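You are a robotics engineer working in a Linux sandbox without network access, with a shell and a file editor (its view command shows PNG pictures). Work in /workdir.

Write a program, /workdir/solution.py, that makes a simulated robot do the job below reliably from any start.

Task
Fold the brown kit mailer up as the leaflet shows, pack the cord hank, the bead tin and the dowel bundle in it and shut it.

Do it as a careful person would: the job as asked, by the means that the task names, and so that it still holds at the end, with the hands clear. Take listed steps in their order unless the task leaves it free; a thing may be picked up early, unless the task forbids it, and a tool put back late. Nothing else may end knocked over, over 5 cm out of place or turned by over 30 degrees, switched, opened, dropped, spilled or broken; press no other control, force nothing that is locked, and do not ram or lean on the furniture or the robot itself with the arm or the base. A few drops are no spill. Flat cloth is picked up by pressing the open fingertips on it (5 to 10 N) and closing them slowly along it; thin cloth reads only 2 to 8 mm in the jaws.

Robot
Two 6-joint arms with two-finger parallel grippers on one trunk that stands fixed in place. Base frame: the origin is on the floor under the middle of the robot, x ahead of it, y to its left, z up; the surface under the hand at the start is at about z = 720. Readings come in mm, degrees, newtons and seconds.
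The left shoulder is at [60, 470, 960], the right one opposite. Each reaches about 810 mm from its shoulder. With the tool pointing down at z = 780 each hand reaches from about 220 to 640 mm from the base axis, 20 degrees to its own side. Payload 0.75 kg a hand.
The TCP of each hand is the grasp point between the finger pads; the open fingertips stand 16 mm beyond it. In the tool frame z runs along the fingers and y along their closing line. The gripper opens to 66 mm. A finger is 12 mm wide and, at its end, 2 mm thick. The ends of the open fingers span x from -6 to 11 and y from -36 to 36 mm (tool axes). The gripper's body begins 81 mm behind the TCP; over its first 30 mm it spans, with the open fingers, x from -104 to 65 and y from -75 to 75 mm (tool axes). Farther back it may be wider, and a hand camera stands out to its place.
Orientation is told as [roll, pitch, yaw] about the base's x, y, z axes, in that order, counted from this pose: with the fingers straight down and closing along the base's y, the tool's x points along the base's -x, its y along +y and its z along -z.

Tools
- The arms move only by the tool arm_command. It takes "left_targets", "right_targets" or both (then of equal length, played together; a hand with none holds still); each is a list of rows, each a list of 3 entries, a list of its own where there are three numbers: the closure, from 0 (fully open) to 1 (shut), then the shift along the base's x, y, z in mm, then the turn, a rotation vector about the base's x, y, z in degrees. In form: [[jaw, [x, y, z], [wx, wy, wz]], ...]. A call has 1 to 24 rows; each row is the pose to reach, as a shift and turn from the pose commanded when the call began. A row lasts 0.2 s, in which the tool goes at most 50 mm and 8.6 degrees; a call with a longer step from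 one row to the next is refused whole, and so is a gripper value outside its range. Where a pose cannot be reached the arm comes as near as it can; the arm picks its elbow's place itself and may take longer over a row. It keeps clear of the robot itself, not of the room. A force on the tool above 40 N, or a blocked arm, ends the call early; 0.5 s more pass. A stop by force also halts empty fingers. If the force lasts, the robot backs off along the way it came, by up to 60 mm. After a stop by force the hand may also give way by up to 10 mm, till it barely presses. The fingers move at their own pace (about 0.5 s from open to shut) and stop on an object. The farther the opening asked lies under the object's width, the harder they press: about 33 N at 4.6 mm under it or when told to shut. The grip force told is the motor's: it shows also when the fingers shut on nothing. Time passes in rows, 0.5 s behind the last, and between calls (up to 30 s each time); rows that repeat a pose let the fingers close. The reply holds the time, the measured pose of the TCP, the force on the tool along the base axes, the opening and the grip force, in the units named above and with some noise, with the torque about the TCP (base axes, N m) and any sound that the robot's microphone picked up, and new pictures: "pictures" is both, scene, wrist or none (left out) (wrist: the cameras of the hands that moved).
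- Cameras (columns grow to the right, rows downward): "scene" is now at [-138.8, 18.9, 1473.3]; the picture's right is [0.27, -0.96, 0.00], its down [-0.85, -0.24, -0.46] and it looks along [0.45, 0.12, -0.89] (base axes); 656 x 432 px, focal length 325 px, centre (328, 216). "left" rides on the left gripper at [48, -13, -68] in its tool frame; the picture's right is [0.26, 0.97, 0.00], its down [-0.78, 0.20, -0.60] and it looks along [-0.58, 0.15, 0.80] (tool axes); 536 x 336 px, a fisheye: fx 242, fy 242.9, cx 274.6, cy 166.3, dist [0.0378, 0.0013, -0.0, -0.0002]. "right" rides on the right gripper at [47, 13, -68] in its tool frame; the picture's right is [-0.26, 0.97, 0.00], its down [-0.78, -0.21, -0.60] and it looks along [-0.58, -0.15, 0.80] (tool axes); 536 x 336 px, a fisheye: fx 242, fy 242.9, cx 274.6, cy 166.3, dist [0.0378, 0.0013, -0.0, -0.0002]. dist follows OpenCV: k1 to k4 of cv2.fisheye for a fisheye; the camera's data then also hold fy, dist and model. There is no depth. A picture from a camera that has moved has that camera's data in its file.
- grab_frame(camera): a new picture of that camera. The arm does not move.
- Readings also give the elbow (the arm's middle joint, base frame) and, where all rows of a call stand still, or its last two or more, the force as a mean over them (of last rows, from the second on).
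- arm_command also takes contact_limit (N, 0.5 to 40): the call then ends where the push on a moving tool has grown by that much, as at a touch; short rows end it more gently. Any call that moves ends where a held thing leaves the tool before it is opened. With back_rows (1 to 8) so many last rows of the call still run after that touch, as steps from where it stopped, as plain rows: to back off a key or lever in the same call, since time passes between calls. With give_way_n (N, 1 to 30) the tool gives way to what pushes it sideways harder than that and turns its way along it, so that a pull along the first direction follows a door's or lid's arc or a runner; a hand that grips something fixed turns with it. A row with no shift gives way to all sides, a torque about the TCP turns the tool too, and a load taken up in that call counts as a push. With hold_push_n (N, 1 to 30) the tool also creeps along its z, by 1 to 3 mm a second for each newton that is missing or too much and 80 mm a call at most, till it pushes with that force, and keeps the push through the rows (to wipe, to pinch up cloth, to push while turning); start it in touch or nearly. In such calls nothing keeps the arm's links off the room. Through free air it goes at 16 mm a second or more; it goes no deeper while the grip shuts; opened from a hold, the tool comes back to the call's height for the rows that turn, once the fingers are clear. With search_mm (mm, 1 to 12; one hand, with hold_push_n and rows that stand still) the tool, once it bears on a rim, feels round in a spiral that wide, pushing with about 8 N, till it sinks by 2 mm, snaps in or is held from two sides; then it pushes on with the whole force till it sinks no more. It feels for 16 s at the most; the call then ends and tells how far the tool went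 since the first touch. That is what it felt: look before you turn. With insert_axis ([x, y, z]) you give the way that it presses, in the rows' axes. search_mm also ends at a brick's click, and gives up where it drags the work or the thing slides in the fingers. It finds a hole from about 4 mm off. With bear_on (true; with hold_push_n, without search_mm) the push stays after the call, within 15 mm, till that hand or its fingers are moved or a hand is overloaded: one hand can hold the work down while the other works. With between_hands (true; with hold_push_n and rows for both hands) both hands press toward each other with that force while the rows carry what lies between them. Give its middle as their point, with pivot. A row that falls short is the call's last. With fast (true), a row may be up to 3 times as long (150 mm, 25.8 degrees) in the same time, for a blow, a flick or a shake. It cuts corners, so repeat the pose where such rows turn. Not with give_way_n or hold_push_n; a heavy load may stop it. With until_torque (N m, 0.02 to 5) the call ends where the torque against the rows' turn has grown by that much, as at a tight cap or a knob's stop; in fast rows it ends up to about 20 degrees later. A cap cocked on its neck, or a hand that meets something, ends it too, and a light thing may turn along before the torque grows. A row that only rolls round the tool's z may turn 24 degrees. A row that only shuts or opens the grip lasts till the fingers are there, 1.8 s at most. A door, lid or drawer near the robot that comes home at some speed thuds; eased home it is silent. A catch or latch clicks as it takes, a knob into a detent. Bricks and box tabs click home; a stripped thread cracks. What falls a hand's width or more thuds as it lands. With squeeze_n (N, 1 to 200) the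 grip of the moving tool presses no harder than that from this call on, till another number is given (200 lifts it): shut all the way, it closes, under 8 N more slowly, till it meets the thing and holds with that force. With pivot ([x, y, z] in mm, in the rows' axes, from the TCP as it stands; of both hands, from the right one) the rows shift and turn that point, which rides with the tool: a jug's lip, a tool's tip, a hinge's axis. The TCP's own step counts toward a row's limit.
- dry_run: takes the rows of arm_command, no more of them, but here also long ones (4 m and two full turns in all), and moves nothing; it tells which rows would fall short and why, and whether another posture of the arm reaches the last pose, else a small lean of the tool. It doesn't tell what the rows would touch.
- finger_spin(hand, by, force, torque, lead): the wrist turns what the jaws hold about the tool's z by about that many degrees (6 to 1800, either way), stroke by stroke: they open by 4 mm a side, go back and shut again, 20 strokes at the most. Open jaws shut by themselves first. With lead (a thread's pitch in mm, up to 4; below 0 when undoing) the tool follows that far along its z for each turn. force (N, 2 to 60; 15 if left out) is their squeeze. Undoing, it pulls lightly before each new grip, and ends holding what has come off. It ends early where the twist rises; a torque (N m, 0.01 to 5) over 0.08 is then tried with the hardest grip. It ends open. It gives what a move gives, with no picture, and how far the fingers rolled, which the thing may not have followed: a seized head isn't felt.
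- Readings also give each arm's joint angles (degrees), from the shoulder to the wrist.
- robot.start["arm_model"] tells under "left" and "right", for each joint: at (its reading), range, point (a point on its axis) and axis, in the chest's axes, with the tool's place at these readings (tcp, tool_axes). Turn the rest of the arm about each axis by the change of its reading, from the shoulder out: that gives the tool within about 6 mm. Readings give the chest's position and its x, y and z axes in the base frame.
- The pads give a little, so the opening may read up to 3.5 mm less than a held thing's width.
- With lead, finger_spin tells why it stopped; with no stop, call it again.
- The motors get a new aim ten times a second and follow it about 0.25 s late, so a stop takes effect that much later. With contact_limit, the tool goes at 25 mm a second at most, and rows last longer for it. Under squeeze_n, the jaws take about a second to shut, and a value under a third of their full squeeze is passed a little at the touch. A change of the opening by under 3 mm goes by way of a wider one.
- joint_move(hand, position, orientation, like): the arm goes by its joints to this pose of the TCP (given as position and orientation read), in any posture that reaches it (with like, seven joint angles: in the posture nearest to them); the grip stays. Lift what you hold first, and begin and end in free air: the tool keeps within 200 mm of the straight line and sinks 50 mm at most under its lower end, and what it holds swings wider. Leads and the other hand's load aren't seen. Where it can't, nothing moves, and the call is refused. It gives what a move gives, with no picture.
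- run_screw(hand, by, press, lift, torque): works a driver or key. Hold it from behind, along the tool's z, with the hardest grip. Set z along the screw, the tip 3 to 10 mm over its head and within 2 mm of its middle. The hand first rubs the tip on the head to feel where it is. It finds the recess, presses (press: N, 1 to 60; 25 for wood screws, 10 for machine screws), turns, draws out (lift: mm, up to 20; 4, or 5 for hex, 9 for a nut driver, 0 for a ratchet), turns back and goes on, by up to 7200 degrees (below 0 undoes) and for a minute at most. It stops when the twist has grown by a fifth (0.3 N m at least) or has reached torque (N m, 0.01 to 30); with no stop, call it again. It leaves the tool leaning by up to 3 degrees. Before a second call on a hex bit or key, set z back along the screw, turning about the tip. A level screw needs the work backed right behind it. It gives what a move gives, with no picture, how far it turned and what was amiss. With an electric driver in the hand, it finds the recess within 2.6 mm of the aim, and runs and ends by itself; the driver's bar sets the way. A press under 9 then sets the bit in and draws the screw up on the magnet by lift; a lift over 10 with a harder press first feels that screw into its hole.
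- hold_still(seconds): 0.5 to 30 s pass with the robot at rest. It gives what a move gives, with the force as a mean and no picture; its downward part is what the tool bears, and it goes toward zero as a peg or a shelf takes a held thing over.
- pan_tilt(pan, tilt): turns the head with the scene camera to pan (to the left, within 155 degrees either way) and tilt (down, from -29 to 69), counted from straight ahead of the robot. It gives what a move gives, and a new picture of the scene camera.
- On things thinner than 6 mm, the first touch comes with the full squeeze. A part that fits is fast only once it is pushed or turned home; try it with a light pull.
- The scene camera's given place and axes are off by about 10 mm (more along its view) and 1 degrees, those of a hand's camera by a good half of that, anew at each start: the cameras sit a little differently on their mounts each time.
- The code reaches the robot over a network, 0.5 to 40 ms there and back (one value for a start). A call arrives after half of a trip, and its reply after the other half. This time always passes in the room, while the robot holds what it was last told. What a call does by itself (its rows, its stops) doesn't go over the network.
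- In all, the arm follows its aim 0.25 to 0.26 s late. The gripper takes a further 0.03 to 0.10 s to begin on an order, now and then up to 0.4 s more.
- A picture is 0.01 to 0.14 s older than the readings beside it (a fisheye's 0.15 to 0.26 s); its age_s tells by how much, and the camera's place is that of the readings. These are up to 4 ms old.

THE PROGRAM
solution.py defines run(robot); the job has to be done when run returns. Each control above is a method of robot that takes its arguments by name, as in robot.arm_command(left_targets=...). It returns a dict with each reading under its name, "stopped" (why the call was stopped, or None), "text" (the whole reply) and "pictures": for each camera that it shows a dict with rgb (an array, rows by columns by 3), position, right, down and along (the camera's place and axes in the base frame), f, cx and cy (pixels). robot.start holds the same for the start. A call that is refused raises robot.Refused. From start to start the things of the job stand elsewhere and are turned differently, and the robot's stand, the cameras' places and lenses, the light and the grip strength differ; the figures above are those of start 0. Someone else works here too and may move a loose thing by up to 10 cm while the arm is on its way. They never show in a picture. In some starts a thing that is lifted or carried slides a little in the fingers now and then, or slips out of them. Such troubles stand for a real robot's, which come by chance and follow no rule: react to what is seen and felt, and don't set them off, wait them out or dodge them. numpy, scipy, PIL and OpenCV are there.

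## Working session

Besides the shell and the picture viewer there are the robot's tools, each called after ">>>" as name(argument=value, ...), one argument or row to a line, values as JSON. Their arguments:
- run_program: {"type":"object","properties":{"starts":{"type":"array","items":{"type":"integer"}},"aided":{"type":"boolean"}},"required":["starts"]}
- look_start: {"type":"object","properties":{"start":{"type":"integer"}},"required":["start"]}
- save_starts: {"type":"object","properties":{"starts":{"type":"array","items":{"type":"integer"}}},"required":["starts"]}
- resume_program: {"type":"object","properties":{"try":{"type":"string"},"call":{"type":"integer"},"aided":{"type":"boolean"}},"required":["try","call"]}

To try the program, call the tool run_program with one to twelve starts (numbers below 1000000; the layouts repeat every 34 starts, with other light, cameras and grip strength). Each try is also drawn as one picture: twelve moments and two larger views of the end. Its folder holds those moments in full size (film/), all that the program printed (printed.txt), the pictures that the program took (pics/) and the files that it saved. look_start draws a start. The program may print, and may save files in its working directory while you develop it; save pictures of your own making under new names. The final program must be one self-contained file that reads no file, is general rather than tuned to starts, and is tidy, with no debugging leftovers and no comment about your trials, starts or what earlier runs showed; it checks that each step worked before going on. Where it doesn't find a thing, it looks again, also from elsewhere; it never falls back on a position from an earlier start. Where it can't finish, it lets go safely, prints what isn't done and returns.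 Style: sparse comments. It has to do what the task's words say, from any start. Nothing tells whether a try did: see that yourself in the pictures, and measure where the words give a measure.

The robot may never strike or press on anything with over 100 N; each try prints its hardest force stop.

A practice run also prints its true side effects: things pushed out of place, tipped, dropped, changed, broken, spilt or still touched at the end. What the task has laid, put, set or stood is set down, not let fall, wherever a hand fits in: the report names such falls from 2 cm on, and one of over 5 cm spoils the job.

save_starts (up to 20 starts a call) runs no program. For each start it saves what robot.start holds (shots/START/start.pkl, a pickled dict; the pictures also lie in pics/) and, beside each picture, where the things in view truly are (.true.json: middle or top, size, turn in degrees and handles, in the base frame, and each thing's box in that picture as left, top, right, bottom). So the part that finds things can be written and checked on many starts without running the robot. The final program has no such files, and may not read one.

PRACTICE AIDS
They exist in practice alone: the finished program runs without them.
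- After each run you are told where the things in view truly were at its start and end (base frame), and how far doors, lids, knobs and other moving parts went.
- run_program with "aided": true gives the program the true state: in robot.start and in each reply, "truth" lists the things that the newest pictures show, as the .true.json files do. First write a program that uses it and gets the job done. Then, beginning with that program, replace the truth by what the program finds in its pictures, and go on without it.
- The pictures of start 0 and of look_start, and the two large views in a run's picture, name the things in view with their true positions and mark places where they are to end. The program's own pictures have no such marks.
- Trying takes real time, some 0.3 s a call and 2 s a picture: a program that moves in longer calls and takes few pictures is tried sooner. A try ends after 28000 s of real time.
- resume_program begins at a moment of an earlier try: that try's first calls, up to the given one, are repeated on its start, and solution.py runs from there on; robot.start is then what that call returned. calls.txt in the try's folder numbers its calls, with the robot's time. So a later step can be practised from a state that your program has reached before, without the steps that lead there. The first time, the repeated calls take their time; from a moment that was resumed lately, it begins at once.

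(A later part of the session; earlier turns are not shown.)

>>> run_program(
  starts=[43,66,206,207,209,210,212,214,216,201,203,190],
  aided=true,
)

```text
start 43: the program ran to its end; ended at 1194 s after 476 calls; force stops 0; side effects: none; picture: runs/086_start43/film.png
truly, at the start (base frame, mm): brown kit mailer middle [326.0, 46.0, 721.0], turned -85.0 degrees; cord hank middle [383.0, 362.0, 730.0], turned -64.0 degrees; brown kit mailer inside top [330.0, 47.0, 723.0], turned -85.0 degrees; bead tin middle [496.0, 369.0, 730.0], turned 176.0 degrees; dowel bundle middle [532.0, -147.0, 728.0], turned -83.0 degrees; brown kit mailer left inner wall middle [309.0, 232.0, 721.0], turned to 0.0 degrees (shut 90.0, open 0.0); yellow cord peg middle [377.0, 467.0, 730.0], turned -90.0 degrees; brown kit mailer left wall top middle [312.0, 201.0, 721.0], turned to 0.0 degrees (shut 90.0, open 0.0); brown kit mailer right outer wall middle [338.0, -76.0, 721.0], turned to -0.0 degrees (shut 90.0, open 0.0); brown kit mailer right wall top middle [341.0, -108.0, 721.0], turned to 0.0 degrees (shut 90.0, open 0.0); brown kit mailer right back ear middle [418.0, -59.0, 721.0], turned to 0.0 degrees (shut 90.0, open 0.0); brown kit mailer left back ear middle [397.0, 167.0, 721.0], turned to 0.0 degrees (shut 90.0, open 0.0); brown kit mailer left outer wall middle [315.0, 168.0, 721.0], turned to -0.0 degrees (shut 90.0, open 0.0); brown kit mailer right front ear middle [256.0, -74.0, 721.0], turned to -0.0 degrees (shut 90.0, open 0.0); brown kit mailer right inner wall middle [344.0, -139.0, 721.0], turned to 0.0 degrees (shut 90.0, open 0.0); brown kit mailer back wall middle [409.0, 54.0, 721.0], turned to -0.0 degrees (shut 90.0,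 open 0.0)
truly, at the end (base frame, mm): brown kit mailer left wall top middle [393.0, 105.0, 780.0], turned to 87.4 degrees (shut 90.0, open 0.0); brown kit mailer right wall top middle [402.0, -76.0, 780.0], turned to 87.8 degrees (shut 90.0, open 0.0); brown kit mailer left front ear middle [360.0, 103.0, 752.0], turned to 89.4 degrees (shut 90.0, open 0.0); brown kit mailer right front ear middle [368.0, -77.0, 752.0], turned to 89.5 degrees (shut 90.0, open 0.0); brown kit mailer left outer wall middle [393.0, 108.0, 751.0], turned to 89.5 degrees (shut 90.0, open 0.0); brown kit mailer left lid wing middle [394.0, 96.0, 756.0], turned to 90.8 degrees (shut 90.0, open 0.0); brown kit mailer left inner wall middle [393.0, 101.0, 751.0], turned to 91.9 degrees (shut 90.0, open 0.0); brown kit mailer right lid wing middle [402.0, -66.0, 756.0], turned to 93.4 degrees (shut 90.0, open 0.0); brown kit mailer right outer wall middle [402.0, -79.0, 751.0], turned to 89.5 degrees (shut 90.0, open 0.0); brown kit mailer right inner wall middle [401.0, -72.0, 751.0], turned to 91.5 degrees (shut 90.0, open 0.0); brown kit mailer lid middle [398.0, 15.0, 777.0], turned to 91.2 degrees (shut 90.0, open 0.0); brown kit mailer front wall middle [340.0, 12.0, 750.0], turned to 83.7 degrees (shut 90.0, open 0.0); brown kit mailer tuck flap middle [346.0, 12.0, 749.0], turned to 88.2 degrees (shut 90.0, open 0.0); brown kit mailer back wall middle [451.0, 17.0, 751.0], turned to 91.3 degrees (shut 90.0, open 0.0); yellow cord peg middle [377.0, 467.0, 730.0], turned -90.0 degrees; yellow swag cord middle [289.0, 535.0, 724.0]
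truly, parts that move: brown kit mailer left inner wall turns from 90 (shut) to 0 (open) degrees: 0 at the start, 0 to 104.7 on the way, 91.9 at the end; brown kit mailer left wall top turns from 90 (shut) to 0 (open) degrees: 0 at the start, -1 to 96.1 on the way, 87.4 at the end; brown kit mailer right outer wall turns from 90 (shut) to 0 (open) degrees: -0 at the start, -9.2 to 90.7 on the way, 89.5 at the end; brown kit mailer right wall top turns from 90 (shut) to 0 (open) degrees: 0 at the start, -0.9 to 95.7 on the way, 87.8 at the end; brown kit mailer right back ear turns from 90 (shut) to 0 (open) degrees: 0 at the start, -20.1 to 139.2 on the way, 89.5 at the end; brown kit mailer left back ear turns from 90 (shut) to 0 (open) degrees: 0 at the start, -20.1 to 143.3 on the way, 89.4 at the end; brown kit mailer left outer wall turns from 90 (shut) to 0 (open) degrees: -0 at the start, -0.7 to 90.7 on the way, 89.5 at the end; brown kit mailer right front ear turns from 90 (shut) to 0 (open) degrees: -0 at the start, -18.6 to 154.7 on the way, 89.5 at the end

start 66: the program ran to its end; ended at 1231 s after 504 calls; force stops 0; side effects: none; picture: runs/086_start66/film.png
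truly, at the start (base frame, mm): brown kit mailer middle [333.0, -71.0, 721.0], turned -61.0 degrees; cord hank middle [580.0, 199.0, 730.0], turned -103.0 degrees; brown kit mailer inside top [336.0, -69.0, 723.0], turned -61.0 degrees; bead tin middle [309.0, 169.0, 730.0], turned 80.0 degrees; dowel bundle middle [518.0, -376.0, 728.0], turned -107.0 degrees; brown kit mailer right outer wall middle [393.0, -178.0, 721.0], turned to -0.0 degrees (shut 90.0, open 0.0); brown kit mailer right wall top middle [409.0, -206.0, 721.0], turned to 0.0 degrees (shut 90.0, open 0.0); brown kit mailer right inner wall middle [425.0, -234.0, 721.0], turned to 0.0 degrees (shut 90.0, open 0.0); brown kit mailer right back ear middle [460.0, -130.0, 721.0], turned to 0.0 degrees (shut 90.0, open 0.0); brown kit mailer right front ear middle [318.0, -210.0, 721.0], turned to -0.0 degrees (shut 90.0, open 0.0); brown kit mailer left back ear middle [348.0, 68.0, 721.0], turned to 0.0 degrees (shut 90.0, open 0.0); brown kit mailer left outer wall middle [273.0, 35.0, 721.0], turned to -0.0 degrees (shut 90.0, open 0.0); brown kit mailer left wall top middle [257.0, 63.0, 721.0], turned to 0.0 degrees (shut 90.0, open 0.0); brown kit mailer back wall middle [405.0, -30.0, 721.0], turned to -0.0 degrees (shut 90.0, open 0.0); brown kit mailer right lid wing middle [527.0, -80.0, 721.0], turned to 0.0 degrees (shut 90.0, open 0.0); brown kit mailer left lid wing middle [426.0, 100.0, 721.0], turned to 0.0 degrees (shut 90.0, open 0.0)
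truly, at the end (base frame, mm): brown kit mailer left wall top middle [396.0, 67.0, 780.0], turned to 90.4 degrees (shut 90.0, open 0.0); brown kit mailer right wall top middle [395.0, -113.0, 780.0], turned to 86.2 degrees (shut 90.0, open 0.0); brown kit mailer left front ear middle [364.0, 67.0, 751.0], turned to 89.4 degrees (shut 90.0, open 0.0); brown kit mailer right front ear middle [363.0, -113.0, 751.0], turned to 89.4 degrees (shut 90.0, open 0.0); brown kit mailer left outer wall middle [396.0, 71.0, 751.0], turned to 89.5 degrees (shut 90.0, open 0.0); brown kit mailer left inner wall middle [396.0, 63.0, 751.0], turned to 88.9 degrees (shut 90.0, open 0.0); brown kit mailer left lid wing middle [401.0, 56.0, 756.0], turned to 99.1 degrees (shut 90.0, open 0.0); brown kit mailer right outer wall middle [395.0, -117.0, 751.0], turned to 89.5 degrees (shut 90.0, open 0.0); brown kit mailer right inner wall middle [395.0, -109.0, 751.0], turned to 93.0 degrees (shut 90.0, open 0.0); brown kit mailer right lid wing middle [400.0, -102.0, 756.0], turned to 97.6 degrees (shut 90.0, open 0.0); brown kit mailer lid middle [400.0, -23.0, 777.0], turned to 95.6 degrees (shut 90.0, open 0.0); brown kit mailer front wall middle [340.0, -23.0, 750.0], turned to 86.1 degrees (shut 90.0, open 0.0); brown kit mailer tuck flap middle [346.0, -23.0, 749.0], turned to 83.4 degrees (shut 90.0, open 0.0); yellow cord peg middle [377.0, 267.0, 730.0], turned -89.0 degrees; brown kit mailer back wall middle [451.0, -23.0, 751.0], turned to 87.0 degrees (shut 90.0, open 0.0); yellow swag cord middle [289.0, 335.0, 724.0]
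truly, parts that move: brown kit mailer right outer wall turns from 90 (shut) to 0 (open) degrees: -0 at the start, -0.1 to 90.8 on the way, 89.5 at the end; brown kit mailer right wall top turns from 90 (shut) to 0 (open) degrees: 0 at the start, -0.9 to 88.5 on the way, 86.2 at the end; brown kit mailer right inner wall turns from 90 (shut) to 0 (open) degrees: 0 at the start, 0 to 108.4 on the way, 93 at the end; brown kit mailer right back ear turns from 90 (shut) to 0 (open) degrees: 0 at the start, -17.8 to 144 on the way, 89.4 at the end; brown kit mailer right front ear turns from 90 (shut) to 0 (open) degrees: -0 at the start, -21 to 159 on the way, 89.4 at the end; brown kit mailer left back ear turns from 90 (shut) to 0 (open) degrees: 0 at the start, -17.8 to 146.8 on the way, 89.4 at the end; brown kit mailer left outer wall turns from 90 (shut) to 0 (open) degrees: -0 at the start, -0.2 to 91 on the way, 89.5 at the end; brown kit mailer left wall top turns from 90 (shut) to 0 (open) degrees: 0 at the start, -0.9 to 92.5 on the way, 90.4 at the end

start 206: the program ran to its end; ended at 1165 s after 483 calls; force stops 0; side effects: none; picture: runs/086_start206/film.png
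truly, at the start (base frame, mm): brown kit mailer middle [353.0, -34.0, 721.0], turned -76.0 degrees; cord hank middle [417.0, 266.0, 730.0], turned -65.0 degrees; brown kit mailer inside top [356.0, -33.0, 723.0], turned -76.0 degrees; bead tin middle [543.0, 184.0, 730.0], turned -7.0 degrees; dowel bundle middle [525.0, -220.0, 728.0], turned 12.0 degrees; brown kit mailer left inner wall middle [307.0, 147.0, 721.0], turned to 0.0 degrees (shut 90.0, open 0.0); brown kit mailer left wall top middle [315.0, 116.0, 721.0], turned to 0.0 degrees (shut 90.0, open 0.0); brown kit mailer left back ear middle [404.0, 96.0, 721.0], turned to 0.0 degrees (shut 90.0, open 0.0); brown kit mailer left outer wall middle [323.0, 84.0, 721.0], turned to -0.0 degrees (shut 90.0, open 0.0); yellow cord peg middle [377.0, 367.0, 730.0], turned -90.0 degrees; brown kit mailer right front ear middle [301.0, -164.0, 721.0], turned to -0.0 degrees (shut 90.0, open 0.0); brown kit mailer left lid wing middle [488.0, 106.0, 721.0], turned to 0.0 degrees (shut 90.0, open 0.0); brown kit mailer right outer wall middle [382.0, -153.0, 721.0], turned to -0.0 degrees (shut 90.0, open 0.0); brown kit mailer right wall top middle [390.0, -185.0, 721.0], turned to 0.0 degrees (shut 90.0, open 0.0); brown kit mailer front wall middle [272.0, -54.0, 721.0], turned to 0.0 degrees (shut 90.0, open 0.0); brown kit mailer right inner wall middle [398.0, -215.0, 721.0], turned to 0.0 degrees (shut 90.0, open 0.0)
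truly, at the end (base frame, mm): brown kit mailer right wall top middle [383.0, -118.0, 780.0], turned to 87.2 degrees (shut 90.0, open 0.0); brown kit mailer left wall top middle [393.0, 62.0, 780.0], turned to 87.8 degrees (shut 90.0, open 0.0); brown kit mailer right front ear middle [349.0, -116.0, 752.0], turned to 89.4 degrees (shut 90.0, open 0.0); brown kit mailer left front ear middle [360.0, 64.0, 752.0], turned to 89.5 degrees (shut 90.0, open 0.0); brown kit mailer right outer wall middle [383.0, -121.0, 751.0], turned to 89.5 degrees (shut 90.0, open 0.0); brown kit mailer right lid wing middle [384.0, -109.0, 756.0], turned to 92.5 degrees (shut 90.0, open 0.0); brown kit mailer right inner wall middle [383.0, -114.0, 751.0], turned to 92.1 degrees (shut 90.0, open 0.0); brown kit mailer left lid wing middle [393.0, 53.0, 756.0], turned to 92.8 degrees (shut 90.0, open 0.0); brown kit mailer left outer wall middle [394.0, 65.0, 751.0], turned to 89.5 degrees (shut 90.0, open 0.0); brown kit mailer left inner wall middle [393.0, 58.0, 751.0], turned to 91.5 degrees (shut 90.0, open 0.0); brown kit mailer lid middle [388.0, -28.0, 777.0], turned to 91.2 degrees (shut 90.0, open 0.0); brown kit mailer front wall middle [331.0, -25.0, 750.0], turned to 83.7 degrees (shut 90.0, open 0.0); brown kit mailer tuck flap middle [337.0, -25.0, 749.0], turned to 88.2 degrees (shut 90.0, open 0.0); brown kit mailer back wall middle [441.0, -31.0, 751.0], turned to 91.3 degrees (shut 90.0, open 0.0); yellow cord peg middle [377.0, 367.0, 730.0], turned -90.0 degrees; yellow swag cord middle [289.0, 435.0, 724.0]
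truly, parts that move: brown kit mailer left inner wall turns from 90 (shut) to 0 (open) degrees: 0 at the start, -0.1 to 105.5 on the way, 91.5 at the end; brown kit mailer left wall top turns from 90 (shut) to 0 (open) degrees: 0 at the start, -0.8 to 92 on the way, 87.8 at the end; brown kit mailer left back ear turns from 90 (shut) to 0 (open) degrees: 0 at the start, -15.9 to 146 on the way, 89.5 at the end; brown kit mailer left outer wall turns from 90 (shut) to 0 (open) degrees: -0 at the start, -0.2 to 91 on the way, 89.5 at the end; brown kit mailer right front ear turns from 90 (shut) to 0 (open) degrees: -0 at the start, -12.9 to 155.4 on the way, 89.4 at the end; brown kit mailer left lid wing turns from 90 (shut) to 0 (open) degrees: 0 at the start, -0.7 to 156.5 on the way, 92.8 at the end; brown kit mailer right outer wall turns from 90 (shut) to 0 (open) degrees: -0 at the start, -0.1 to 91.1 on the way, 89.5 at the end; brown kit mailer right wall top turns from 90 (shut) to 0 (open) degrees: 0 at the start, -0.9 to 92 on the way, 87.2 at the end

start 207: the program ran to its end; ended at 1160 s after 474 calls; force stops 0; side effects: none; picture: runs/086_start207/film.png
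truly, at the start (base frame, mm): brown kit mailer middle [308.0, 97.0, 721.0], turned -78.0 degrees; cord hank middle [514.0, 314.0, 730.0], turned -18.0 degrees; brown kit mailer inside top [312.0, 98.0, 723.0], turned -78.0 degrees; bead tin middle [319.0, 347.0, 730.0], turned 48.0 degrees; dowel bundle middle [378.0, -204.0, 728.0], turned -136.0 degrees; brown kit mailer right front ear middle [252.0, -31.0, 721.0], turned to -0.0 degrees (shut 90.0, open 0.0); brown kit mailer right outer wall middle [333.0, -23.0, 721.0], turned to -0.0 degrees (shut 90.0, open 0.0); brown kit mailer right wall top middle [340.0, -55.0, 721.0], turned to 0.0 degrees (shut 90.0, open 0.0); brown kit mailer right inner wall middle [347.0, -86.0, 721.0], turned to 0.0 degrees (shut 90.0, open 0.0); brown kit mailer front wall middle [227.0, 80.0, 721.0], turned to 0.0 degrees (shut 90.0, open 0.0); brown kit mailer right back ear middle [412.0, 2.0, 721.0], turned to 0.0 degrees (shut 90.0, open 0.0); brown kit mailer back wall middle [390.0, 114.0, 721.0], turned to -0.0 degrees (shut 90.0, open 0.0); yellow cord peg middle [327.0, 417.0, 730.0], turned -90.0 degrees; green cord peg middle [492.0, 468.0, 730.0], turned -90.0 degrees; green swag cord middle [422.0, 510.0, 725.0]; brown kit mailer right lid wing middle [491.0, 30.0, 721.0], turned to 0.0 degrees (shut 90.0, open 0.0)
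truly, at the end (base frame, mm): brown kit mailer left wall top middle [402.0, 100.0, 780.0], turned to 87.6 degrees (shut 90.0, open 0.0); brown kit mailer right wall top middle [404.0, -81.0, 780.0], turned to 87.0 degrees (shut 90.0, open 0.0); brown kit mailer left front ear middle [368.0, 99.0, 752.0], turned to 89.4 degrees (shut 90.0, open 0.0); brown kit mailer right front ear middle [371.0, -81.0, 752.0], turned to 89.4 degrees (shut 90.0, open 0.0); brown kit mailer left outer wall middle [402.0, 103.0, 751.0], turned to 89.5 degrees (shut 90.0, open 0.0); brown kit mailer left lid wing middle [406.0, 91.0, 756.0], turned to 91.8 degrees (shut 90.0, open 0.0); brown kit mailer left inner wall middle [402.0, 96.0, 751.0], turned to 91.7 degrees (shut 90.0, open 0.0); brown kit mailer right outer wall middle [404.0, -84.0, 751.0], turned to 89.5 degrees (shut 90.0, open 0.0); brown kit mailer right inner wall middle [404.0, -77.0, 751.0], turned to 92.3 degrees (shut 90.0, open 0.0); brown kit mailer right lid wing middle [409.0, -70.0, 756.0], turned to 94.9 degrees (shut 90.0, open 0.0); brown kit mailer lid middle [407.0, 10.0, 777.0], turned to 95.1 degrees (shut 90.0, open 0.0); brown kit mailer front wall middle [346.0, 9.0, 750.0], turned to 83.7 degrees (shut 90.0, open 0.0); brown kit mailer tuck flap middle [353.0, 9.0, 749.0], turned to 83.9 degrees (shut 90.0, open 0.0); brown kit mailer back wall middle [458.0, 10.0, 751.0], turned to 87.5 degrees (shut 90.0, open 0.0); yellow cord peg middle [327.0, 417.0, 730.0], turned -90.0 degrees; yellow swag cord middle [239.0, 485.0, 724.0]
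truly, parts that move: brown kit mailer right front ear turns from 90 (shut) to 0 (open) degrees: -0 at the start, -11.9 to 148.3 on the way, 89.4 at the end; brown kit mailer right outer wall turns from 90 (shut) to 0 (open) degrees: -0 at the start, -0.4 to 90.6 on the way, 89.5 at the end; brown kit mailer right wall top turns from 90 (shut) to 0 (open) degrees: 0 at the start, -0.8 to 97 on the way, 87 at the end; brown kit mailer right inner wall turns from 90 (shut) to 0 (open) degrees: 0 at the start, 0 to 109.4 on the way, 92.3 at the end; brown kit mailer front wall turns from 90 (shut) to 0 (open) degrees: 0 at the start, 0 to 141.4 on the way, 83.7 at the end; brown kit mailer right back ear turns from 90 (shut) to 0 (open) degrees: 0 at the start, -19.2 to 148.8 on the way, 89.4 at the end; brown kit mailer back wall turns from 90 (shut) to 0 (open) degrees: -0 at the start, -0 to 96.2 on the way, 87.5 at the end; brown kit mailer right lid wing turns from 90 (shut) to 0 (open) degrees: 0 at the start, -14.8 to 159.9 on the way, 94.9 at the end

start 209: the program ran to its end; ended at 1189 s after 489 calls; force stops 0; side effects: none; picture: runs/086_start209/film.png
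truly, at the start (base frame, mm): brown kit mailer middle [306.0, 39.0, 721.0], turned -92.0 degrees; cord hank middle [303.0, 325.0, 730.0], turned 0.0 degrees; brown kit mailer inside top [310.0, 39.0, 723.0], turned -92.0 degrees; bead tin middle [531.0, 259.0, 730.0], turned -143.0 degrees; dowel bundle middle [461.0, -281.0, 728.0], turned -86.0 degrees; brown kit mailer right outer wall middle [301.0, -83.0, 721.0], turned to -0.0 degrees (shut 90.0, open 0.0); brown kit mailer right front ear middle [219.0, -71.0, 721.0], turned to -0.0 degrees (shut 90.0, open 0.0); brown kit mailer right wall top middle [299.0, -116.0, 721.0], turned to 0.0 degrees (shut 90.0, open 0.0); brown kit mailer front wall middle [223.0, 43.0, 721.0], turned to 0.0 degrees (shut 90.0, open 0.0); brown kit mailer right back ear middle [383.0, -78.0, 721.0], turned to 0.0 degrees (shut 90.0, open 0.0); brown kit mailer right inner wall middle [298.0, -147.0, 721.0], turned to 0.0 degrees (shut 90.0, open 0.0); brown kit mailer back wall middle [389.0, 36.0, 721.0], turned to -0.0 degrees (shut 90.0, open 0.0); brown kit mailer right lid wing middle [466.0, -71.0, 721.0], turned to 0.0 degrees (shut 90.0, open 0.0); brown kit mailer lid middle [470.0, 32.0, 721.0], turned to -0.0 degrees (shut 90.0, open 0.0); brown kit mailer left outer wall middle [311.0, 161.0, 721.0], turned to -0.0 degrees (shut 90.0, open 0.0); brown kit mailer left front ear middle [229.0, 156.0, 721.0], turned to -0.0 degrees (shut 90.0, open 0.0)
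truly, at the end (base frame, mm): brown kit mailer left wall top middle [412.0, 100.0, 780.0], turned to 87.0 degrees (shut 90.0, open 0.0); brown kit mailer right wall top middle [414.0, -80.0, 780.0], turned to 88.4 degrees (shut 90.0, open 0.0); brown kit mailer left front ear middle [379.0, 100.0, 752.0], turned to 89.4 degrees (shut 90.0, open 0.0); brown kit mailer right front ear middle [380.0, -80.0, 752.0], turned to 89.6 degrees (shut 90.0, open 0.0); brown kit mailer left outer wall middle [412.0, 104.0, 751.0], turned to 89.5 degrees (shut 90.0, open 0.0); brown kit mailer left lid wing middle [413.0, 90.0, 756.0], turned to 95.7 degrees (shut 90.0, open 0.0); brown kit mailer left inner wall middle [412.0, 97.0, 751.0], turned to 92.3 degrees (shut 90.0, open 0.0); brown kit mailer right outer wall middle [414.0, -83.0, 751.0], turned to 89.5 degrees (shut 90.0, open 0.0); brown kit mailer right lid wing middle [414.0, -69.0, 756.0], turned to 97.2 degrees (shut 90.0, open 0.0); brown kit mailer right inner wall middle [414.0, -76.0, 751.0], turned to 90.9 degrees (shut 90.0, open 0.0); brown kit mailer lid middle [413.0, 10.0, 777.0], turned to 91.2 degrees (shut 90.0, open 0.0); brown kit mailer front wall middle [356.0, 10.0, 750.0], turned to 83.7 degrees (shut 90.0, open 0.0); brown kit mailer tuck flap middle [362.0, 10.0, 749.0], turned to 88.2 degrees (shut 90.0, open 0.0); brown kit mailer back wall middle [466.0, 11.0, 751.0], turned to 91.3 degrees (shut 90.0, open 0.0); yellow cord peg middle [377.0, 417.0, 730.0], turned -90.0 degrees; yellow swag cord middle [289.0, 485.0, 724.0]
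truly, parts that move: brown kit mailer right outer wall turns from 90 (shut) to 0 (open) degrees: -0 at the start, -0.5 to 91.1 on the way, 89.5 at the end; brown kit mailer right front ear turns from 90 (shut) to 0 (open) degrees: -0 at the start, -13.1 to 154.3 on the way, 89.6 at the end; brown kit mailer right wall top turns from 90 (shut) to 0 (open) degrees: 0 at the start, -0.7 to 94 on the way, 88.4 at the end; brown kit mailer front wall turns from 90 (shut) to 0 (open) degrees: 0 at the start, 0 to 141.7 on the way, 83.7 at the end; brown kit mailer right back ear turns from 90 (shut) to 0 (open) degrees: 0 at the start, -20.6 to 149 on the way, 89.5 at the end; brown kit mailer right inner wall turns from 90 (shut) to 0 (open) degrees: 0 at the start, 0 to 109.2 on the way, 90.9 at the end; brown kit mailer back wall turns from 90 (shut) to 0 (open) degrees: -0 at the start, -0 to 98.4 on the way, 91.3 at the end; brown kit mailer right lid wing turns from 90 (shut) to 0 (open) degrees: 0 at the start, -19.2 to 163.6 on the way, 97.2 at the end

start 210: the program ran to its end; ended at 1196 s after 521 calls; force stops 0; side effects: none; picture: runs/086_start210/film.png
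truly, at the start (base frame, mm): brown kit mailer middle [314.0, -36.0, 721.0], turned -109.0 degrees; cord hank middle [506.0, 164.0, 730.0], turned 173.0 degrees; brown kit mailer inside top [318.0, -38.0, 723.0], turned -109.0 degrees; bead tin middle [449.0, 292.0, 730.0], turned 12.0 degrees; dowel bundle middle [495.0, -322.0, 728.0], turned 64.0 degrees; brown kit mailer right back ear middle [353.0, -171.0, 721.0], turned to 0.0 degrees (shut 90.0, open 0.0); brown kit mailer right outer wall middle [273.0, -152.0, 721.0], turned to -0.0 degrees (shut 90.0, open 0.0); brown kit mailer right wall top middle [262.0, -182.0, 721.0], turned to 0.0 degrees (shut 90.0, open 0.0); brown kit mailer back wall middle [392.0, -64.0, 721.0], turned to -0.0 degrees (shut 90.0, open 0.0); brown kit mailer right inner wall middle [252.0, -212.0, 721.0], turned to 0.0 degrees (shut 90.0, open 0.0); brown kit mailer right front ear middle [199.0, -116.0, 721.0], turned to -0.0 degrees (shut 90.0, open 0.0); brown kit mailer right lid wing middle [435.0, -189.0, 721.0], turned to 0.0 degrees (shut 90.0, open 0.0); brown kit mailer front wall middle [236.0, -9.0, 721.0], turned to 0.0 degrees (shut 90.0, open 0.0); brown kit mailer lid middle [469.0, -91.0, 721.0], turned to -0.0 degrees (shut 90.0, open 0.0); brown kit mailer left front ear middle [275.0, 98.0, 721.0], turned to -0.0 degrees (shut 90.0, open 0.0); brown kit mailer left inner wall middle [376.0, 140.0, 721.0], turned to 0.0 degrees (shut 90.0, open 0.0)
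truly, at the end (base frame, mm): brown kit mailer right wall top middle [397.0, -104.0, 780.0], turned to 85.7 degrees (shut 90.0, open 0.0); brown kit mailer left wall top middle [396.0, 76.0, 780.0], turned to 88.0 degrees (shut 90.0, open 0.0); brown kit mailer right front ear middle [363.0, -104.0, 752.0], turned to 89.4 degrees (shut 90.0, open 0.0); brown kit mailer left front ear middle [363.0, 76.0, 752.0], turned to 89.6 degrees (shut 90.0, open 0.0); brown kit mailer right lid wing middle [397.0, -96.0, 756.0], turned to 89.7 degrees (shut 90.0, open 0.0); brown kit mailer right outer wall middle [397.0, -107.0, 751.0], turned to 89.5 degrees (shut 90.0, open 0.0); brown kit mailer right inner wall middle [397.0, -100.0, 752.0], turned to 93.5 degrees (shut 90.0, open 0.0); brown kit mailer left outer wall middle [396.0, 80.0, 751.0], turned to 89.5 degrees (shut 90.0, open 0.0); brown kit mailer left lid wing middle [397.0, 66.0, 756.0], turned to 96.8 degrees (shut 90.0, open 0.0); brown kit mailer left inner wall middle [396.0, 73.0, 751.0], turned to 91.3 degrees (shut 90.0, open 0.0); brown kit mailer lid middle [397.0, -14.0, 777.0], turned to 91.2 degrees (shut 90.0, open 0.0); brown kit mailer front wall middle [339.0, -14.0, 750.0], turned to 83.7 degrees (shut 90.0, open 0.0); brown kit mailer tuck flap middle [345.0, -14.0, 749.0], turned to 88.2 degrees (shut 90.0, open 0.0); brown kit mailer back wall middle [450.0, -14.0, 751.0], turned to 91.3 degrees (shut 90.0, open 0.0); yellow cord peg middle [377.0, 367.0, 730.0], turned -90.0 degrees; yellow swag cord middle [289.0, 435.0, 724.0]
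truly, parts that move: brown kit mailer right back ear turns from 90 (shut) to 0 (open) degrees: 0 at the start, -17.5 to 145.1 on the way, 89.4 at the end; brown kit mailer right outer wall turns from 90 (shut) to 0 (open) degrees: -0 at the start, -0.9 to 90.5 on the way, 89.5 at the end; brown kit mailer right wall top turns from 90 (shut) to 0 (open) degrees: 0 at the start, -0.8 to 94.8 on the way, 85.7 at the end; brown kit mailer back wall turns from 90 (shut) to 0 (open) degrees: -0 at the start, -0 to 92.5 on the way, 91.3 at the end; brown kit mailer right inner wall turns from 90 (shut) to 0 (open) degrees: 0 at the start, 0 to 109.7 on the way, 93.5 at the end; brown kit mailer right front ear turns from 90 (shut) to 0 (open) degrees: -0 at the start, -12.9 to 148.5 on the way, 89.4 at the end; brown kit mailer right lid wing turns from 90 (shut) to 0 (open) degrees: 0 at the start, -17.1 to 151.4 on the way, 89.7 at the end; brown kit mailer front wall turns from 90 (shut) to 0 (open) degrees: 0 at the start, 0 to 141.6 on the way, 83.7 at the end

start 212: the program ran to its end; ended at 1113 s after 461 calls; force stops 1, the hardest at 40 N; side effects: none; picture: runs/086_start212/film.png
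truly, at the start (base frame, mm): brown kit mailer middle [310.0, -10.0, 721.0], turned -99.0 degrees; cord hank middle [454.0, 370.0, 730.0], turned -153.0 degrees; brown kit mailer inside top [314.0, -11.0, 723.0], turned -99.0 degrees; bead tin middle [410.0, 267.0, 730.0], turned 68.0 degrees; dowel bundle middle [435.0, -277.0, 728.0], turned 140.0 degrees; brown kit mailer right back ear middle [374.0, -135.0, 721.0], turned to 0.0 degrees (shut 90.0, open 0.0); brown kit mailer right outer wall middle [292.0, -132.0, 721.0], turned to -0.0 degrees (shut 90.0, open 0.0); brown kit mailer back wall middle [392.0, -23.0, 721.0], turned to -0.0 degrees (shut 90.0, open 0.0); brown kit mailer right wall top middle [287.0, -164.0, 721.0], turned to 0.0 degrees (shut 90.0, open 0.0); brown kit mailer right lid wing middle [458.0, -137.0, 721.0], turned to 0.0 degrees (shut 90.0, open 0.0); brown kit mailer right inner wall middle [282.0, -195.0, 721.0], turned to 0.0 degrees (shut 90.0, open 0.0); brown kit mailer right front ear middle [212.0, -111.0, 721.0], turned to -0.0 degrees (shut 90.0, open 0.0); brown kit mailer lid middle [472.0, -35.0, 721.0], turned to -0.0 degrees (shut 90.0, open 0.0); brown kit mailer front wall middle [228.0, 2.0, 721.0], turned to 0.0 degrees (shut 90.0, open 0.0); brown kit mailer left wall top middle [333.0, 143.0, 721.0], turned to 0.0 degrees (shut 90.0, open 0.0); brown kit mailer left inner wall middle [338.0, 174.0, 721.0], turned to 0.0 degrees (shut 90.0, open 0.0)
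truly, at the end (base frame, mm): brown kit mailer right wall top middle [397.0, -98.0, 780.0], turned to 88.4 degrees (shut 90.0, open 0.0); brown kit mailer left wall top middle [395.0, 83.0, 780.0], turned to 88.1 degrees (shut 90.0, open 0.0); brown kit mailer right front ear middle [364.0, -98.0, 751.0], turned to 89.4 degrees (shut 90.0, open 0.0); brown kit mailer left front ear middle [362.0, 82.0, 751.0], turned to 89.4 degrees (shut 90.0, open 0.0); brown kit mailer right outer wall middle [398.0, -101.0, 751.0], turned to 89.5 degrees (shut 90.0, open 0.0); brown kit mailer right lid wing middle [398.0, -87.0, 756.0], turned to 96.5 degrees (shut 90.0, open 0.0); brown kit mailer right inner wall middle [397.0, -94.0, 751.0], turned to 90.9 degrees (shut 90.0, open 0.0); brown kit mailer left outer wall middle [395.0, 86.0, 751.0], turned to 89.5 degrees (shut 90.0, open 0.0); brown kit mailer left lid wing middle [396.0, 72.0, 756.0], turned to 96.1 degrees (shut 90.0, open 0.0); brown kit mailer left inner wall middle [395.0, 79.0, 751.0], turned to 91.2 degrees (shut 90.0, open 0.0); brown kit mailer lid middle [396.0, -7.0, 777.0], turned to 91.2 degrees (shut 90.0, open 0.0); brown kit mailer front wall middle [339.0, -8.0, 750.0], turned to 84.5 degrees (shut 90.0, open 0.0); brown kit mailer tuck flap middle [345.0, -8.0, 749.0], turned to 88.2 degrees (shut 90.0, open 0.0); brown kit mailer back wall middle [449.0, -7.0, 751.0], turned to 91.3 degrees (shut 90.0, open 0.0); yellow cord peg middle [327.0, 417.0, 730.0], turned -90.0 degrees; yellow swag cord middle [239.0, 485.0, 724.0]
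truly, parts that move: brown kit mailer right back ear turns from 90 (shut) to 0 (open) degrees: 0 at the start, -19.2 to 143.3 on the way, 89.4 at the end; brown kit mailer right outer wall turns from 90 (shut) to 0 (open) degrees: -0 at the start, -1.2 to 90.7 on the way, 89.5 at the end; brown kit mailer back wall turns from 90 (shut) to 0 (open) degrees: -0 at the start, -0 to 96.9 on the way, 91.3 at the end; brown kit mailer right wall top turns from 90 (shut) to 0 (open) degrees: 0 at the start, -0.8 to 97.4 on the way, 88.4 at the end; brown kit mailer right lid wing turns from 90 (shut) to 0 (open) degrees: 0 at the start, -15.2 to 162.6 on the way, 96.5 at the end; brown kit mailer right inner wall turns from 90 (shut) to 0 (open) degrees: 0 at the start, 0 to 105 on the way, 90.9 at the end; brown kit mailer right front ear turns from 90 (shut) to 0 (open) degrees: -0 at the start, -17.7 to 153.3 on the way, 89.4 at the end; brown kit mailer lid turns from 90 (shut) to 0 (open) degrees: -0 at the start, -5.6 to 91.2 on the way, 91.2 at the end

start 214: the program ran to its end; ended at 1109 s after 456 calls; force stops 0; side effects: none; picture: runs/086_start214/film.png
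truly, at the start (base frame, mm): brown kit mailer middle [303.0, 36.0, 721.0], turned -102.0 degrees; cord hank middle [494.0, 154.0, 730.0], turned 1.0 degrees; brown kit mailer inside top [307.0, 35.0, 723.0], turned -102.0 degrees; bead tin middle [533.0, 232.0, 730.0], turned 42.0 degrees; dowel bundle middle [499.0, -254.0, 728.0], turned -25.0 degrees; brown kit mailer left inner wall middle [342.0, 219.0, 721.0], turned to 0.0 degrees (shut 90.0, open 0.0); yellow cord peg middle [327.0, 367.0, 730.0], turned -90.0 degrees; green cord peg middle [492.0, 418.0, 730.0], turned -90.0 degrees; brown kit mailer left wall top middle [335.0, 188.0, 721.0], turned to 0.0 degrees (shut 90.0, open 0.0); brown kit mailer left back ear middle [407.0, 130.0, 721.0], turned to 0.0 degrees (shut 90.0, open 0.0); brown kit mailer left outer wall middle [329.0, 156.0, 721.0], turned to -0.0 degrees (shut 90.0, open 0.0); green swag cord middle [422.0, 460.0, 725.0]; brown kit mailer left lid wing middle [486.0, 103.0, 721.0], turned to 0.0 degrees (shut 90.0, open 0.0); brown kit mailer right outer wall middle [277.0, -84.0, 721.0], turned to -0.0 degrees (shut 90.0, open 0.0); brown kit mailer right wall top middle [271.0, -115.0, 721.0], turned to 0.0 degrees (shut 90.0, open 0.0); green cord peg middle [492.0, 502.0, 730.0], turned -90.0 degrees
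truly, at the end (base frame, mm): brown kit mailer left wall top middle [399.0, 99.0, 780.0], turned to 88.4 degrees (shut 90.0, open 0.0); brown kit mailer right wall top middle [402.0, -81.0, 780.0], turned to 88.4 degrees (shut 90.0, open 0.0); brown kit mailer left front ear middle [366.0, 99.0, 752.0], turned to 89.4 degrees (shut 90.0, open 0.0); brown kit mailer right front ear middle [369.0, -81.0, 752.0], turned to 89.6 degrees (shut 90.0, open 0.0); brown kit mailer left outer wall middle [399.0, 103.0, 751.0], turned to 89.5 degrees (shut 90.0, open 0.0); brown kit mailer left lid wing middle [400.0, 89.0, 756.0], turned to 94.7 degrees (shut 90.0, open 0.0); brown kit mailer left inner wall middle [399.0, 96.0, 751.0], turned to 90.8 degrees (shut 90.0, open 0.0); brown kit mailer right outer wall middle [402.0, -84.0, 751.0], turned to 89.5 degrees (shut 90.0, open 0.0); brown kit mailer right lid wing middle [403.0, -72.0, 756.0], turned to 93.1 degrees (shut 90.0, open 0.0); brown kit mailer right inner wall middle [402.0, -77.0, 751.0], turned to 90.9 degrees (shut 90.0, open 0.0); brown kit mailer lid middle [401.0, 9.0, 777.0], turned to 91.2 degrees (shut 90.0, open 0.0); brown kit mailer front wall middle [344.0, 8.0, 750.0], turned to 83.8 degrees (shut 90.0, open 0.0); brown kit mailer tuck flap middle [349.0, 8.0, 749.0], turned to 88.2 degrees (shut 90.0, open 0.0); brown kit mailer back wall middle [454.0, 10.0, 751.0], turned to 91.3 degrees (shut 90.0, open 0.0); yellow cord peg middle [327.0, 367.0, 730.0], turned -90.0 degrees; yellow swag cord middle [239.0, 435.0, 724.0]
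truly, parts that move: brown kit mailer left inner wall turns from 90 (shut) to 0 (open) degrees: 0 at the start, 0 to 109.3 on the way, 90.8 at the end; brown kit mailer left wall top turns from 90 (shut) to 0 (open) degrees: 0 at the start, -0.8 to 92.9 on the way, 88.4 at the end; brown kit mailer left back ear turns from 90 (shut) to 0 (open) degrees: 0 at the start, -19.8 to 145.4 on the way, 89.4 at the end; brown kit mailer left outer wall turns from 90 (shut) to 0 (open) degrees: -0 at the start, -0.5 to 90.7 on the way, 89.5 at the end; brown kit mailer left lid wing turns from 90 (shut) to 0 (open) degrees: 0 at the start, -0.7 to 159.6 on the way, 94.7 at the end; brown kit mailer right outer wall turns from 90 (shut) to 0 (open) degrees: -0 at the start, -0.7 to 91 on the way, 89.5 at the end; brown kit mailer right wall top turns from 90 (shut) to 0 (open) degrees: 0 at the start, -0.7 to 93 on the way, 88.4 at the end; brown kit mailer left front ear turns from 90 (shut) to 0 (open) degrees: -0 at the start, -8.7 to 147.8 on the way, 89.4 at the end

start 216: the program ran to its end; ended at 1174 s after 474 calls; force stops 0; side effects: none; picture: runs/086_start216/film.png
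truly, at the start (base frame, mm): brown kit mailer middle [351.0, 23.0, 721.0], turned -99.0 degrees; cord hank middle [561.0, 195.0, 730.0], turned 16.0 degrees; brown kit mailer inside top [355.0, 23.0, 723.0], turned -99.0 degrees; bead tin middle [461.0, 411.0, 730.0], turned 26.0 degrees; dowel bundle middle [554.0, -204.0, 728.0], turned -41.0 degrees; brown kit mailer right outer wall middle [331.0, -98.0, 721.0], turned to -0.0 degrees (shut 90.0, open 0.0); brown kit mailer right wall top middle [325.0, -130.0, 721.0], turned to 0.0 degrees (shut 90.0, open 0.0); brown kit mailer right back ear middle [413.0, -102.0, 721.0], turned to 0.0 degrees (shut 90.0, open 0.0); brown kit mailer right front ear middle [252.0, -76.0, 721.0], turned to -0.0 degrees (shut 90.0, open 0.0); brown kit mailer right inner wall middle [320.0, -161.0, 721.0], turned to 0.0 degrees (shut 90.0, open 0.0); brown kit mailer back wall middle [433.0, 10.0, 721.0], turned to -0.0 degrees (shut 90.0, open 0.0); brown kit mailer front wall middle [269.0, 37.0, 721.0], turned to 0.0 degrees (shut 90.0, open 0.0); yellow cord peg middle [377.0, 417.0, 730.0], turned -90.0 degrees; brown kit mailer right lid wing middle [497.0, -106.0, 721.0], turned to 0.0 degrees (shut 90.0, open 0.0); brown kit mailer left inner wall middle [381.0, 207.0, 721.0], turned to 0.0 degrees (shut 90.0, open 0.0); green cord peg middle [542.0, 468.0, 730.0], turned -90.0 degrees
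truly, at the end (base frame, mm): brown kit mailer left wall top middle [400.0, 99.0, 780.0], turned to 90.3 degrees (shut 90.0, open 0.0); brown kit mailer right wall top middle [406.0, -82.0, 780.0], turned to 88.9 degrees (shut 90.0, open 0.0); brown kit mailer left front ear middle [367.0, 97.0, 751.0], turned to 89.4 degrees (shut 90.0, open 0.0); brown kit mailer right front ear middle [373.0, -83.0, 751.0], turned to 89.6 degrees (shut 90.0, open 0.0); brown kit mailer left outer wall middle [400.0, 102.0, 751.0], turned to 89.5 degrees (shut 90.0, open 0.0); brown kit mailer left lid wing middle [401.0, 88.0, 756.0], turned to 96.7 degrees (shut 90.0, open 0.0); brown kit mailer left inner wall middle [400.0, 95.0, 751.0], turned to 89.0 degrees (shut 90.0, open 0.0); brown kit mailer right outer wall middle [406.0, -85.0, 751.0], turned to 89.5 degrees (shut 90.0, open 0.0); brown kit mailer right lid wing middle [407.0, -72.0, 756.0], turned to 94.1 degrees (shut 90.0, open 0.0); brown kit mailer right inner wall middle [406.0, -78.0, 751.0], turned to 90.4 degrees (shut 90.0, open 0.0); brown kit mailer lid middle [403.0, 8.0, 777.0], turned to 91.2 degrees (shut 90.0, open 0.0); brown kit mailer front wall middle [346.0, 6.0, 750.0], turned to 84.0 degrees (shut 90.0, open 0.0); brown kit mailer tuck flap middle [352.0, 7.0, 749.0], turned to 88.2 degrees (shut 90.0, open 0.0); brown kit mailer back wall middle [457.0, 10.0, 751.0], turned to 91.3 degrees (shut 90.0, open 0.0); yellow cord peg middle [377.0, 417.0, 730.0], turned -90.0 degrees; yellow swag cord middle [289.0, 485.0, 724.0]
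truly, parts that move: brown kit mailer right outer wall turns from 90 (shut) to 0 (open) degrees: -0 at the start, -3.8 to 90.6 on the way, 89.5 at the end; brown kit mailer right wall top turns from 90 (shut) to 0 (open) degrees: 0 at the start, -0.7 to 95 on the way, 88.9 at the end; brown kit mailer right back ear turns from 90 (shut) to 0 (open) degrees: 0 at the start, -17.8 to 141.9 on the way, 89.5 at the end; brown kit mailer right front ear turns from 90 (shut) to 0 (open) degrees: -0 at the start, -21.5 to 155.6 on the way, 89.6 at the end; brown kit mailer right inner wall turns from 90 (shut) to 0 (open) degrees: 0 at the start, 0 to 103.4 on the way, 90.4 at the end; brown kit mailer back wall turns from 90 (shut) to 0 (open) degrees: -0 at the start, -0 to 96.5 on the way, 91.3 at the end; brown kit mailer front wall turns from 90 (shut) to 0 (open) degrees: 0 at the start, 0 to 145.3 on the way, 84 at the end; brown kit mailer right lid wing turns from 90 (shut) to 0 (open) degrees: 0 at the start, -16.7 to 158.7 on the way, 94.1 at the end

start 201: the program ran to its end; ended at 1171 s after 475 calls; force stops 0; side effects: none; picture: runs/086_start201/film.png
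truly, at the start (base frame, mm): brown kit mailer middle [348.0, 32.0, 721.0], turned -75.0 degrees; cord hank middle [410.0, 279.0, 730.0], turned 98.0 degrees; brown kit mailer inside top [351.0, 34.0, 723.0], turned -75.0 degrees; bead tin middle [482.0, 324.0, 730.0], turned -30.0 degrees; dowel bundle middle [538.0, -269.0, 728.0], turned 158.0 degrees; brown kit mailer right wall top middle [389.0, -117.0, 721.0], turned to 0.0 degrees (shut 90.0, open 0.0); brown kit mailer right inner wall middle [397.0, -147.0, 721.0], turned to 0.0 degrees (shut 90.0, open 0.0); brown kit mailer right outer wall middle [380.0, -86.0, 721.0], turned to -0.0 degrees (shut 90.0, open 0.0); brown kit mailer right back ear middle [456.0, -55.0, 721.0], turned to 0.0 degrees (shut 90.0, open 0.0); brown kit mailer right front ear middle [299.0, -99.0, 721.0], turned to -0.0 degrees (shut 90.0, open 0.0); brown kit mailer left back ear middle [396.0, 164.0, 721.0], turned to 0.0 degrees (shut 90.0, open 0.0); brown kit mailer left lid wing middle [479.0, 176.0, 721.0], turned to 0.0 degrees (shut 90.0, open 0.0); brown kit mailer right lid wing middle [534.0, -23.0, 721.0], turned to 0.0 degrees (shut 90.0, open 0.0); brown kit mailer left inner wall middle [298.0, 212.0, 721.0], turned to 0.0 degrees (shut 90.0, open 0.0); brown kit mailer back wall middle [428.0, 55.0, 721.0], turned to -0.0 degrees (shut 90.0, open 0.0); brown kit mailer left wall top middle [306.0, 182.0, 721.0], turned to 0.0 degrees (shut 90.0, open 0.0)
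truly, at the end (base frame, mm): brown kit mailer left wall top middle [386.0, 103.0, 780.0], turned to 89.2 degrees (shut 90.0, open 0.0); brown kit mailer right wall top middle [395.0, -77.0, 780.0], turned to 87.1 degrees (shut 90.0, open 0.0); brown kit mailer left front ear middle [352.0, 102.0, 752.0], turned to 89.4 degrees (shut 90.0, open 0.0); brown kit mailer right front ear middle [362.0, -79.0, 752.0], turned to 89.4 degrees (shut 90.0, open 0.0); brown kit mailer left outer wall middle [386.0, 107.0, 751.0], turned to 89.5 degrees (shut 90.0, open 0.0); brown kit mailer left lid wing middle [387.0, 94.0, 756.0], turned to 93.8 degrees (shut 90.0, open 0.0); brown kit mailer left inner wall middle [386.0, 99.0, 751.0], turned to 90.1 degrees (shut 90.0, open 0.0); brown kit mailer right outer wall middle [395.0, -80.0, 751.0], turned to 89.5 degrees (shut 90.0, open 0.0); brown kit mailer right lid wing middle [395.0, -67.0, 756.0], turned to 94.2 degrees (shut 90.0, open 0.0); brown kit mailer right inner wall middle [395.0, -73.0, 751.0], turned to 92.1 degrees (shut 90.0, open 0.0); brown kit mailer lid middle [391.0, 13.0, 777.0], turned to 91.3 degrees (shut 90.0, open 0.0); brown kit mailer front wall middle [333.0, 10.0, 750.0], turned to 83.8 degrees (shut 90.0, open 0.0); brown kit mailer tuck flap middle [339.0, 11.0, 749.0], turned to 88.1 degrees (shut 90.0, open 0.0); brown kit mailer back wall middle [444.0, 16.0, 751.0], turned to 91.2 degrees (shut 90.0, open 0.0); yellow cord peg middle [377.0, 417.0, 730.0], turned -90.0 degrees; yellow swag cord middle [289.0, 485.0, 724.0]
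truly, parts that move: brown kit mailer right wall top turns from 90 (shut) to 0 (open) degrees: 0 at the start, -0.7 to 96.9 on the way, 87.1 at the end; brown kit mailer right inner wall turns from 90 (shut) to 0 (open) degrees: 0 at the start, 0 to 112.1 on the way, 92.1 at the end; brown kit mailer right outer wall turns from 90 (shut) to 0 (open) degrees: -0 at the start, -1 to 90.6 on the way, 89.5 at the end; brown kit mailer right back ear turns from 90 (shut) to 0 (open) degrees: 0 at the start, -16.8 to 143.8 on the way, 89.5 at the end; brown kit mailer right front ear turns from 90 (shut) to 0 (open) degrees: -0 at the start, -16 to 148.8 on the way, 89.4 at the end; brown kit mailer left back ear turns from 90 (shut) to 0 (open) degrees: 0 at the start, -16.8 to 146.7 on the way, 89.4 at the end; brown kit mailer left lid wing turns from 90 (shut) to 0 (open) degrees: 0 at the start, -1.7 to 158.3 on the way, 93.8 at the end; brown kit mailer right lid wing turns from 90 (shut) to 0 (open) degrees: 0 at the start, -20.6 to 158.7 on the way, 94.2 at the end

start 203: the program ran to its end; ended at 1260 s after 534 calls; force stops 0; side effects: none; picture: runs/086_start203/film.png
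truly, at the start (base frame, mm): brown kit mailer middle [244.0, 111.0, 721.0], turned -78.0 degrees; cord hank middle [540.0, 274.0, 730.0], turned 102.0 degrees; brown kit mailer inside top [248.0, 112.0, 723.0], turned -78.0 degrees; bead tin middle [416.0, 349.0, 730.0], turned -45.0 degrees; dowel bundle middle [434.0, -171.0, 728.0], turned -32.0 degrees; brown kit mailer right back ear middle [348.0, 17.0, 721.0], turned to 0.0 degrees (shut 90.0, open 0.0); brown kit mailer right wall top middle [277.0, -40.0, 721.0], turned to 0.0 degrees (shut 90.0, open 0.0); brown kit mailer right inner wall middle [284.0, -72.0, 721.0], turned to 0.0 degrees (shut 90.0, open 0.0); brown kit mailer right outer wall middle [270.0, -9.0, 721.0], turned to -0.0 degrees (shut 90.0, open 0.0); brown kit mailer right lid wing middle [428.0, 45.0, 721.0], turned to 0.0 degrees (shut 90.0, open 0.0); brown kit mailer left lid wing middle [384.0, 247.0, 721.0], turned to 0.0 degrees (shut 90.0, open 0.0); brown kit mailer left back ear middle [300.0, 239.0, 721.0], turned to 0.0 degrees (shut 90.0, open 0.0); yellow cord peg middle [327.0, 417.0, 730.0], turned -90.0 degrees; brown kit mailer back wall middle [326.0, 129.0, 721.0], turned to -0.0 degrees (shut 90.0, open 0.0); brown kit mailer right front ear middle [189.0, -18.0, 721.0], turned to -0.0 degrees (shut 90.0, open 0.0); brown kit mailer lid middle [405.0, 146.0, 721.0], turned to -0.0 degrees (shut 90.0, open 0.0)
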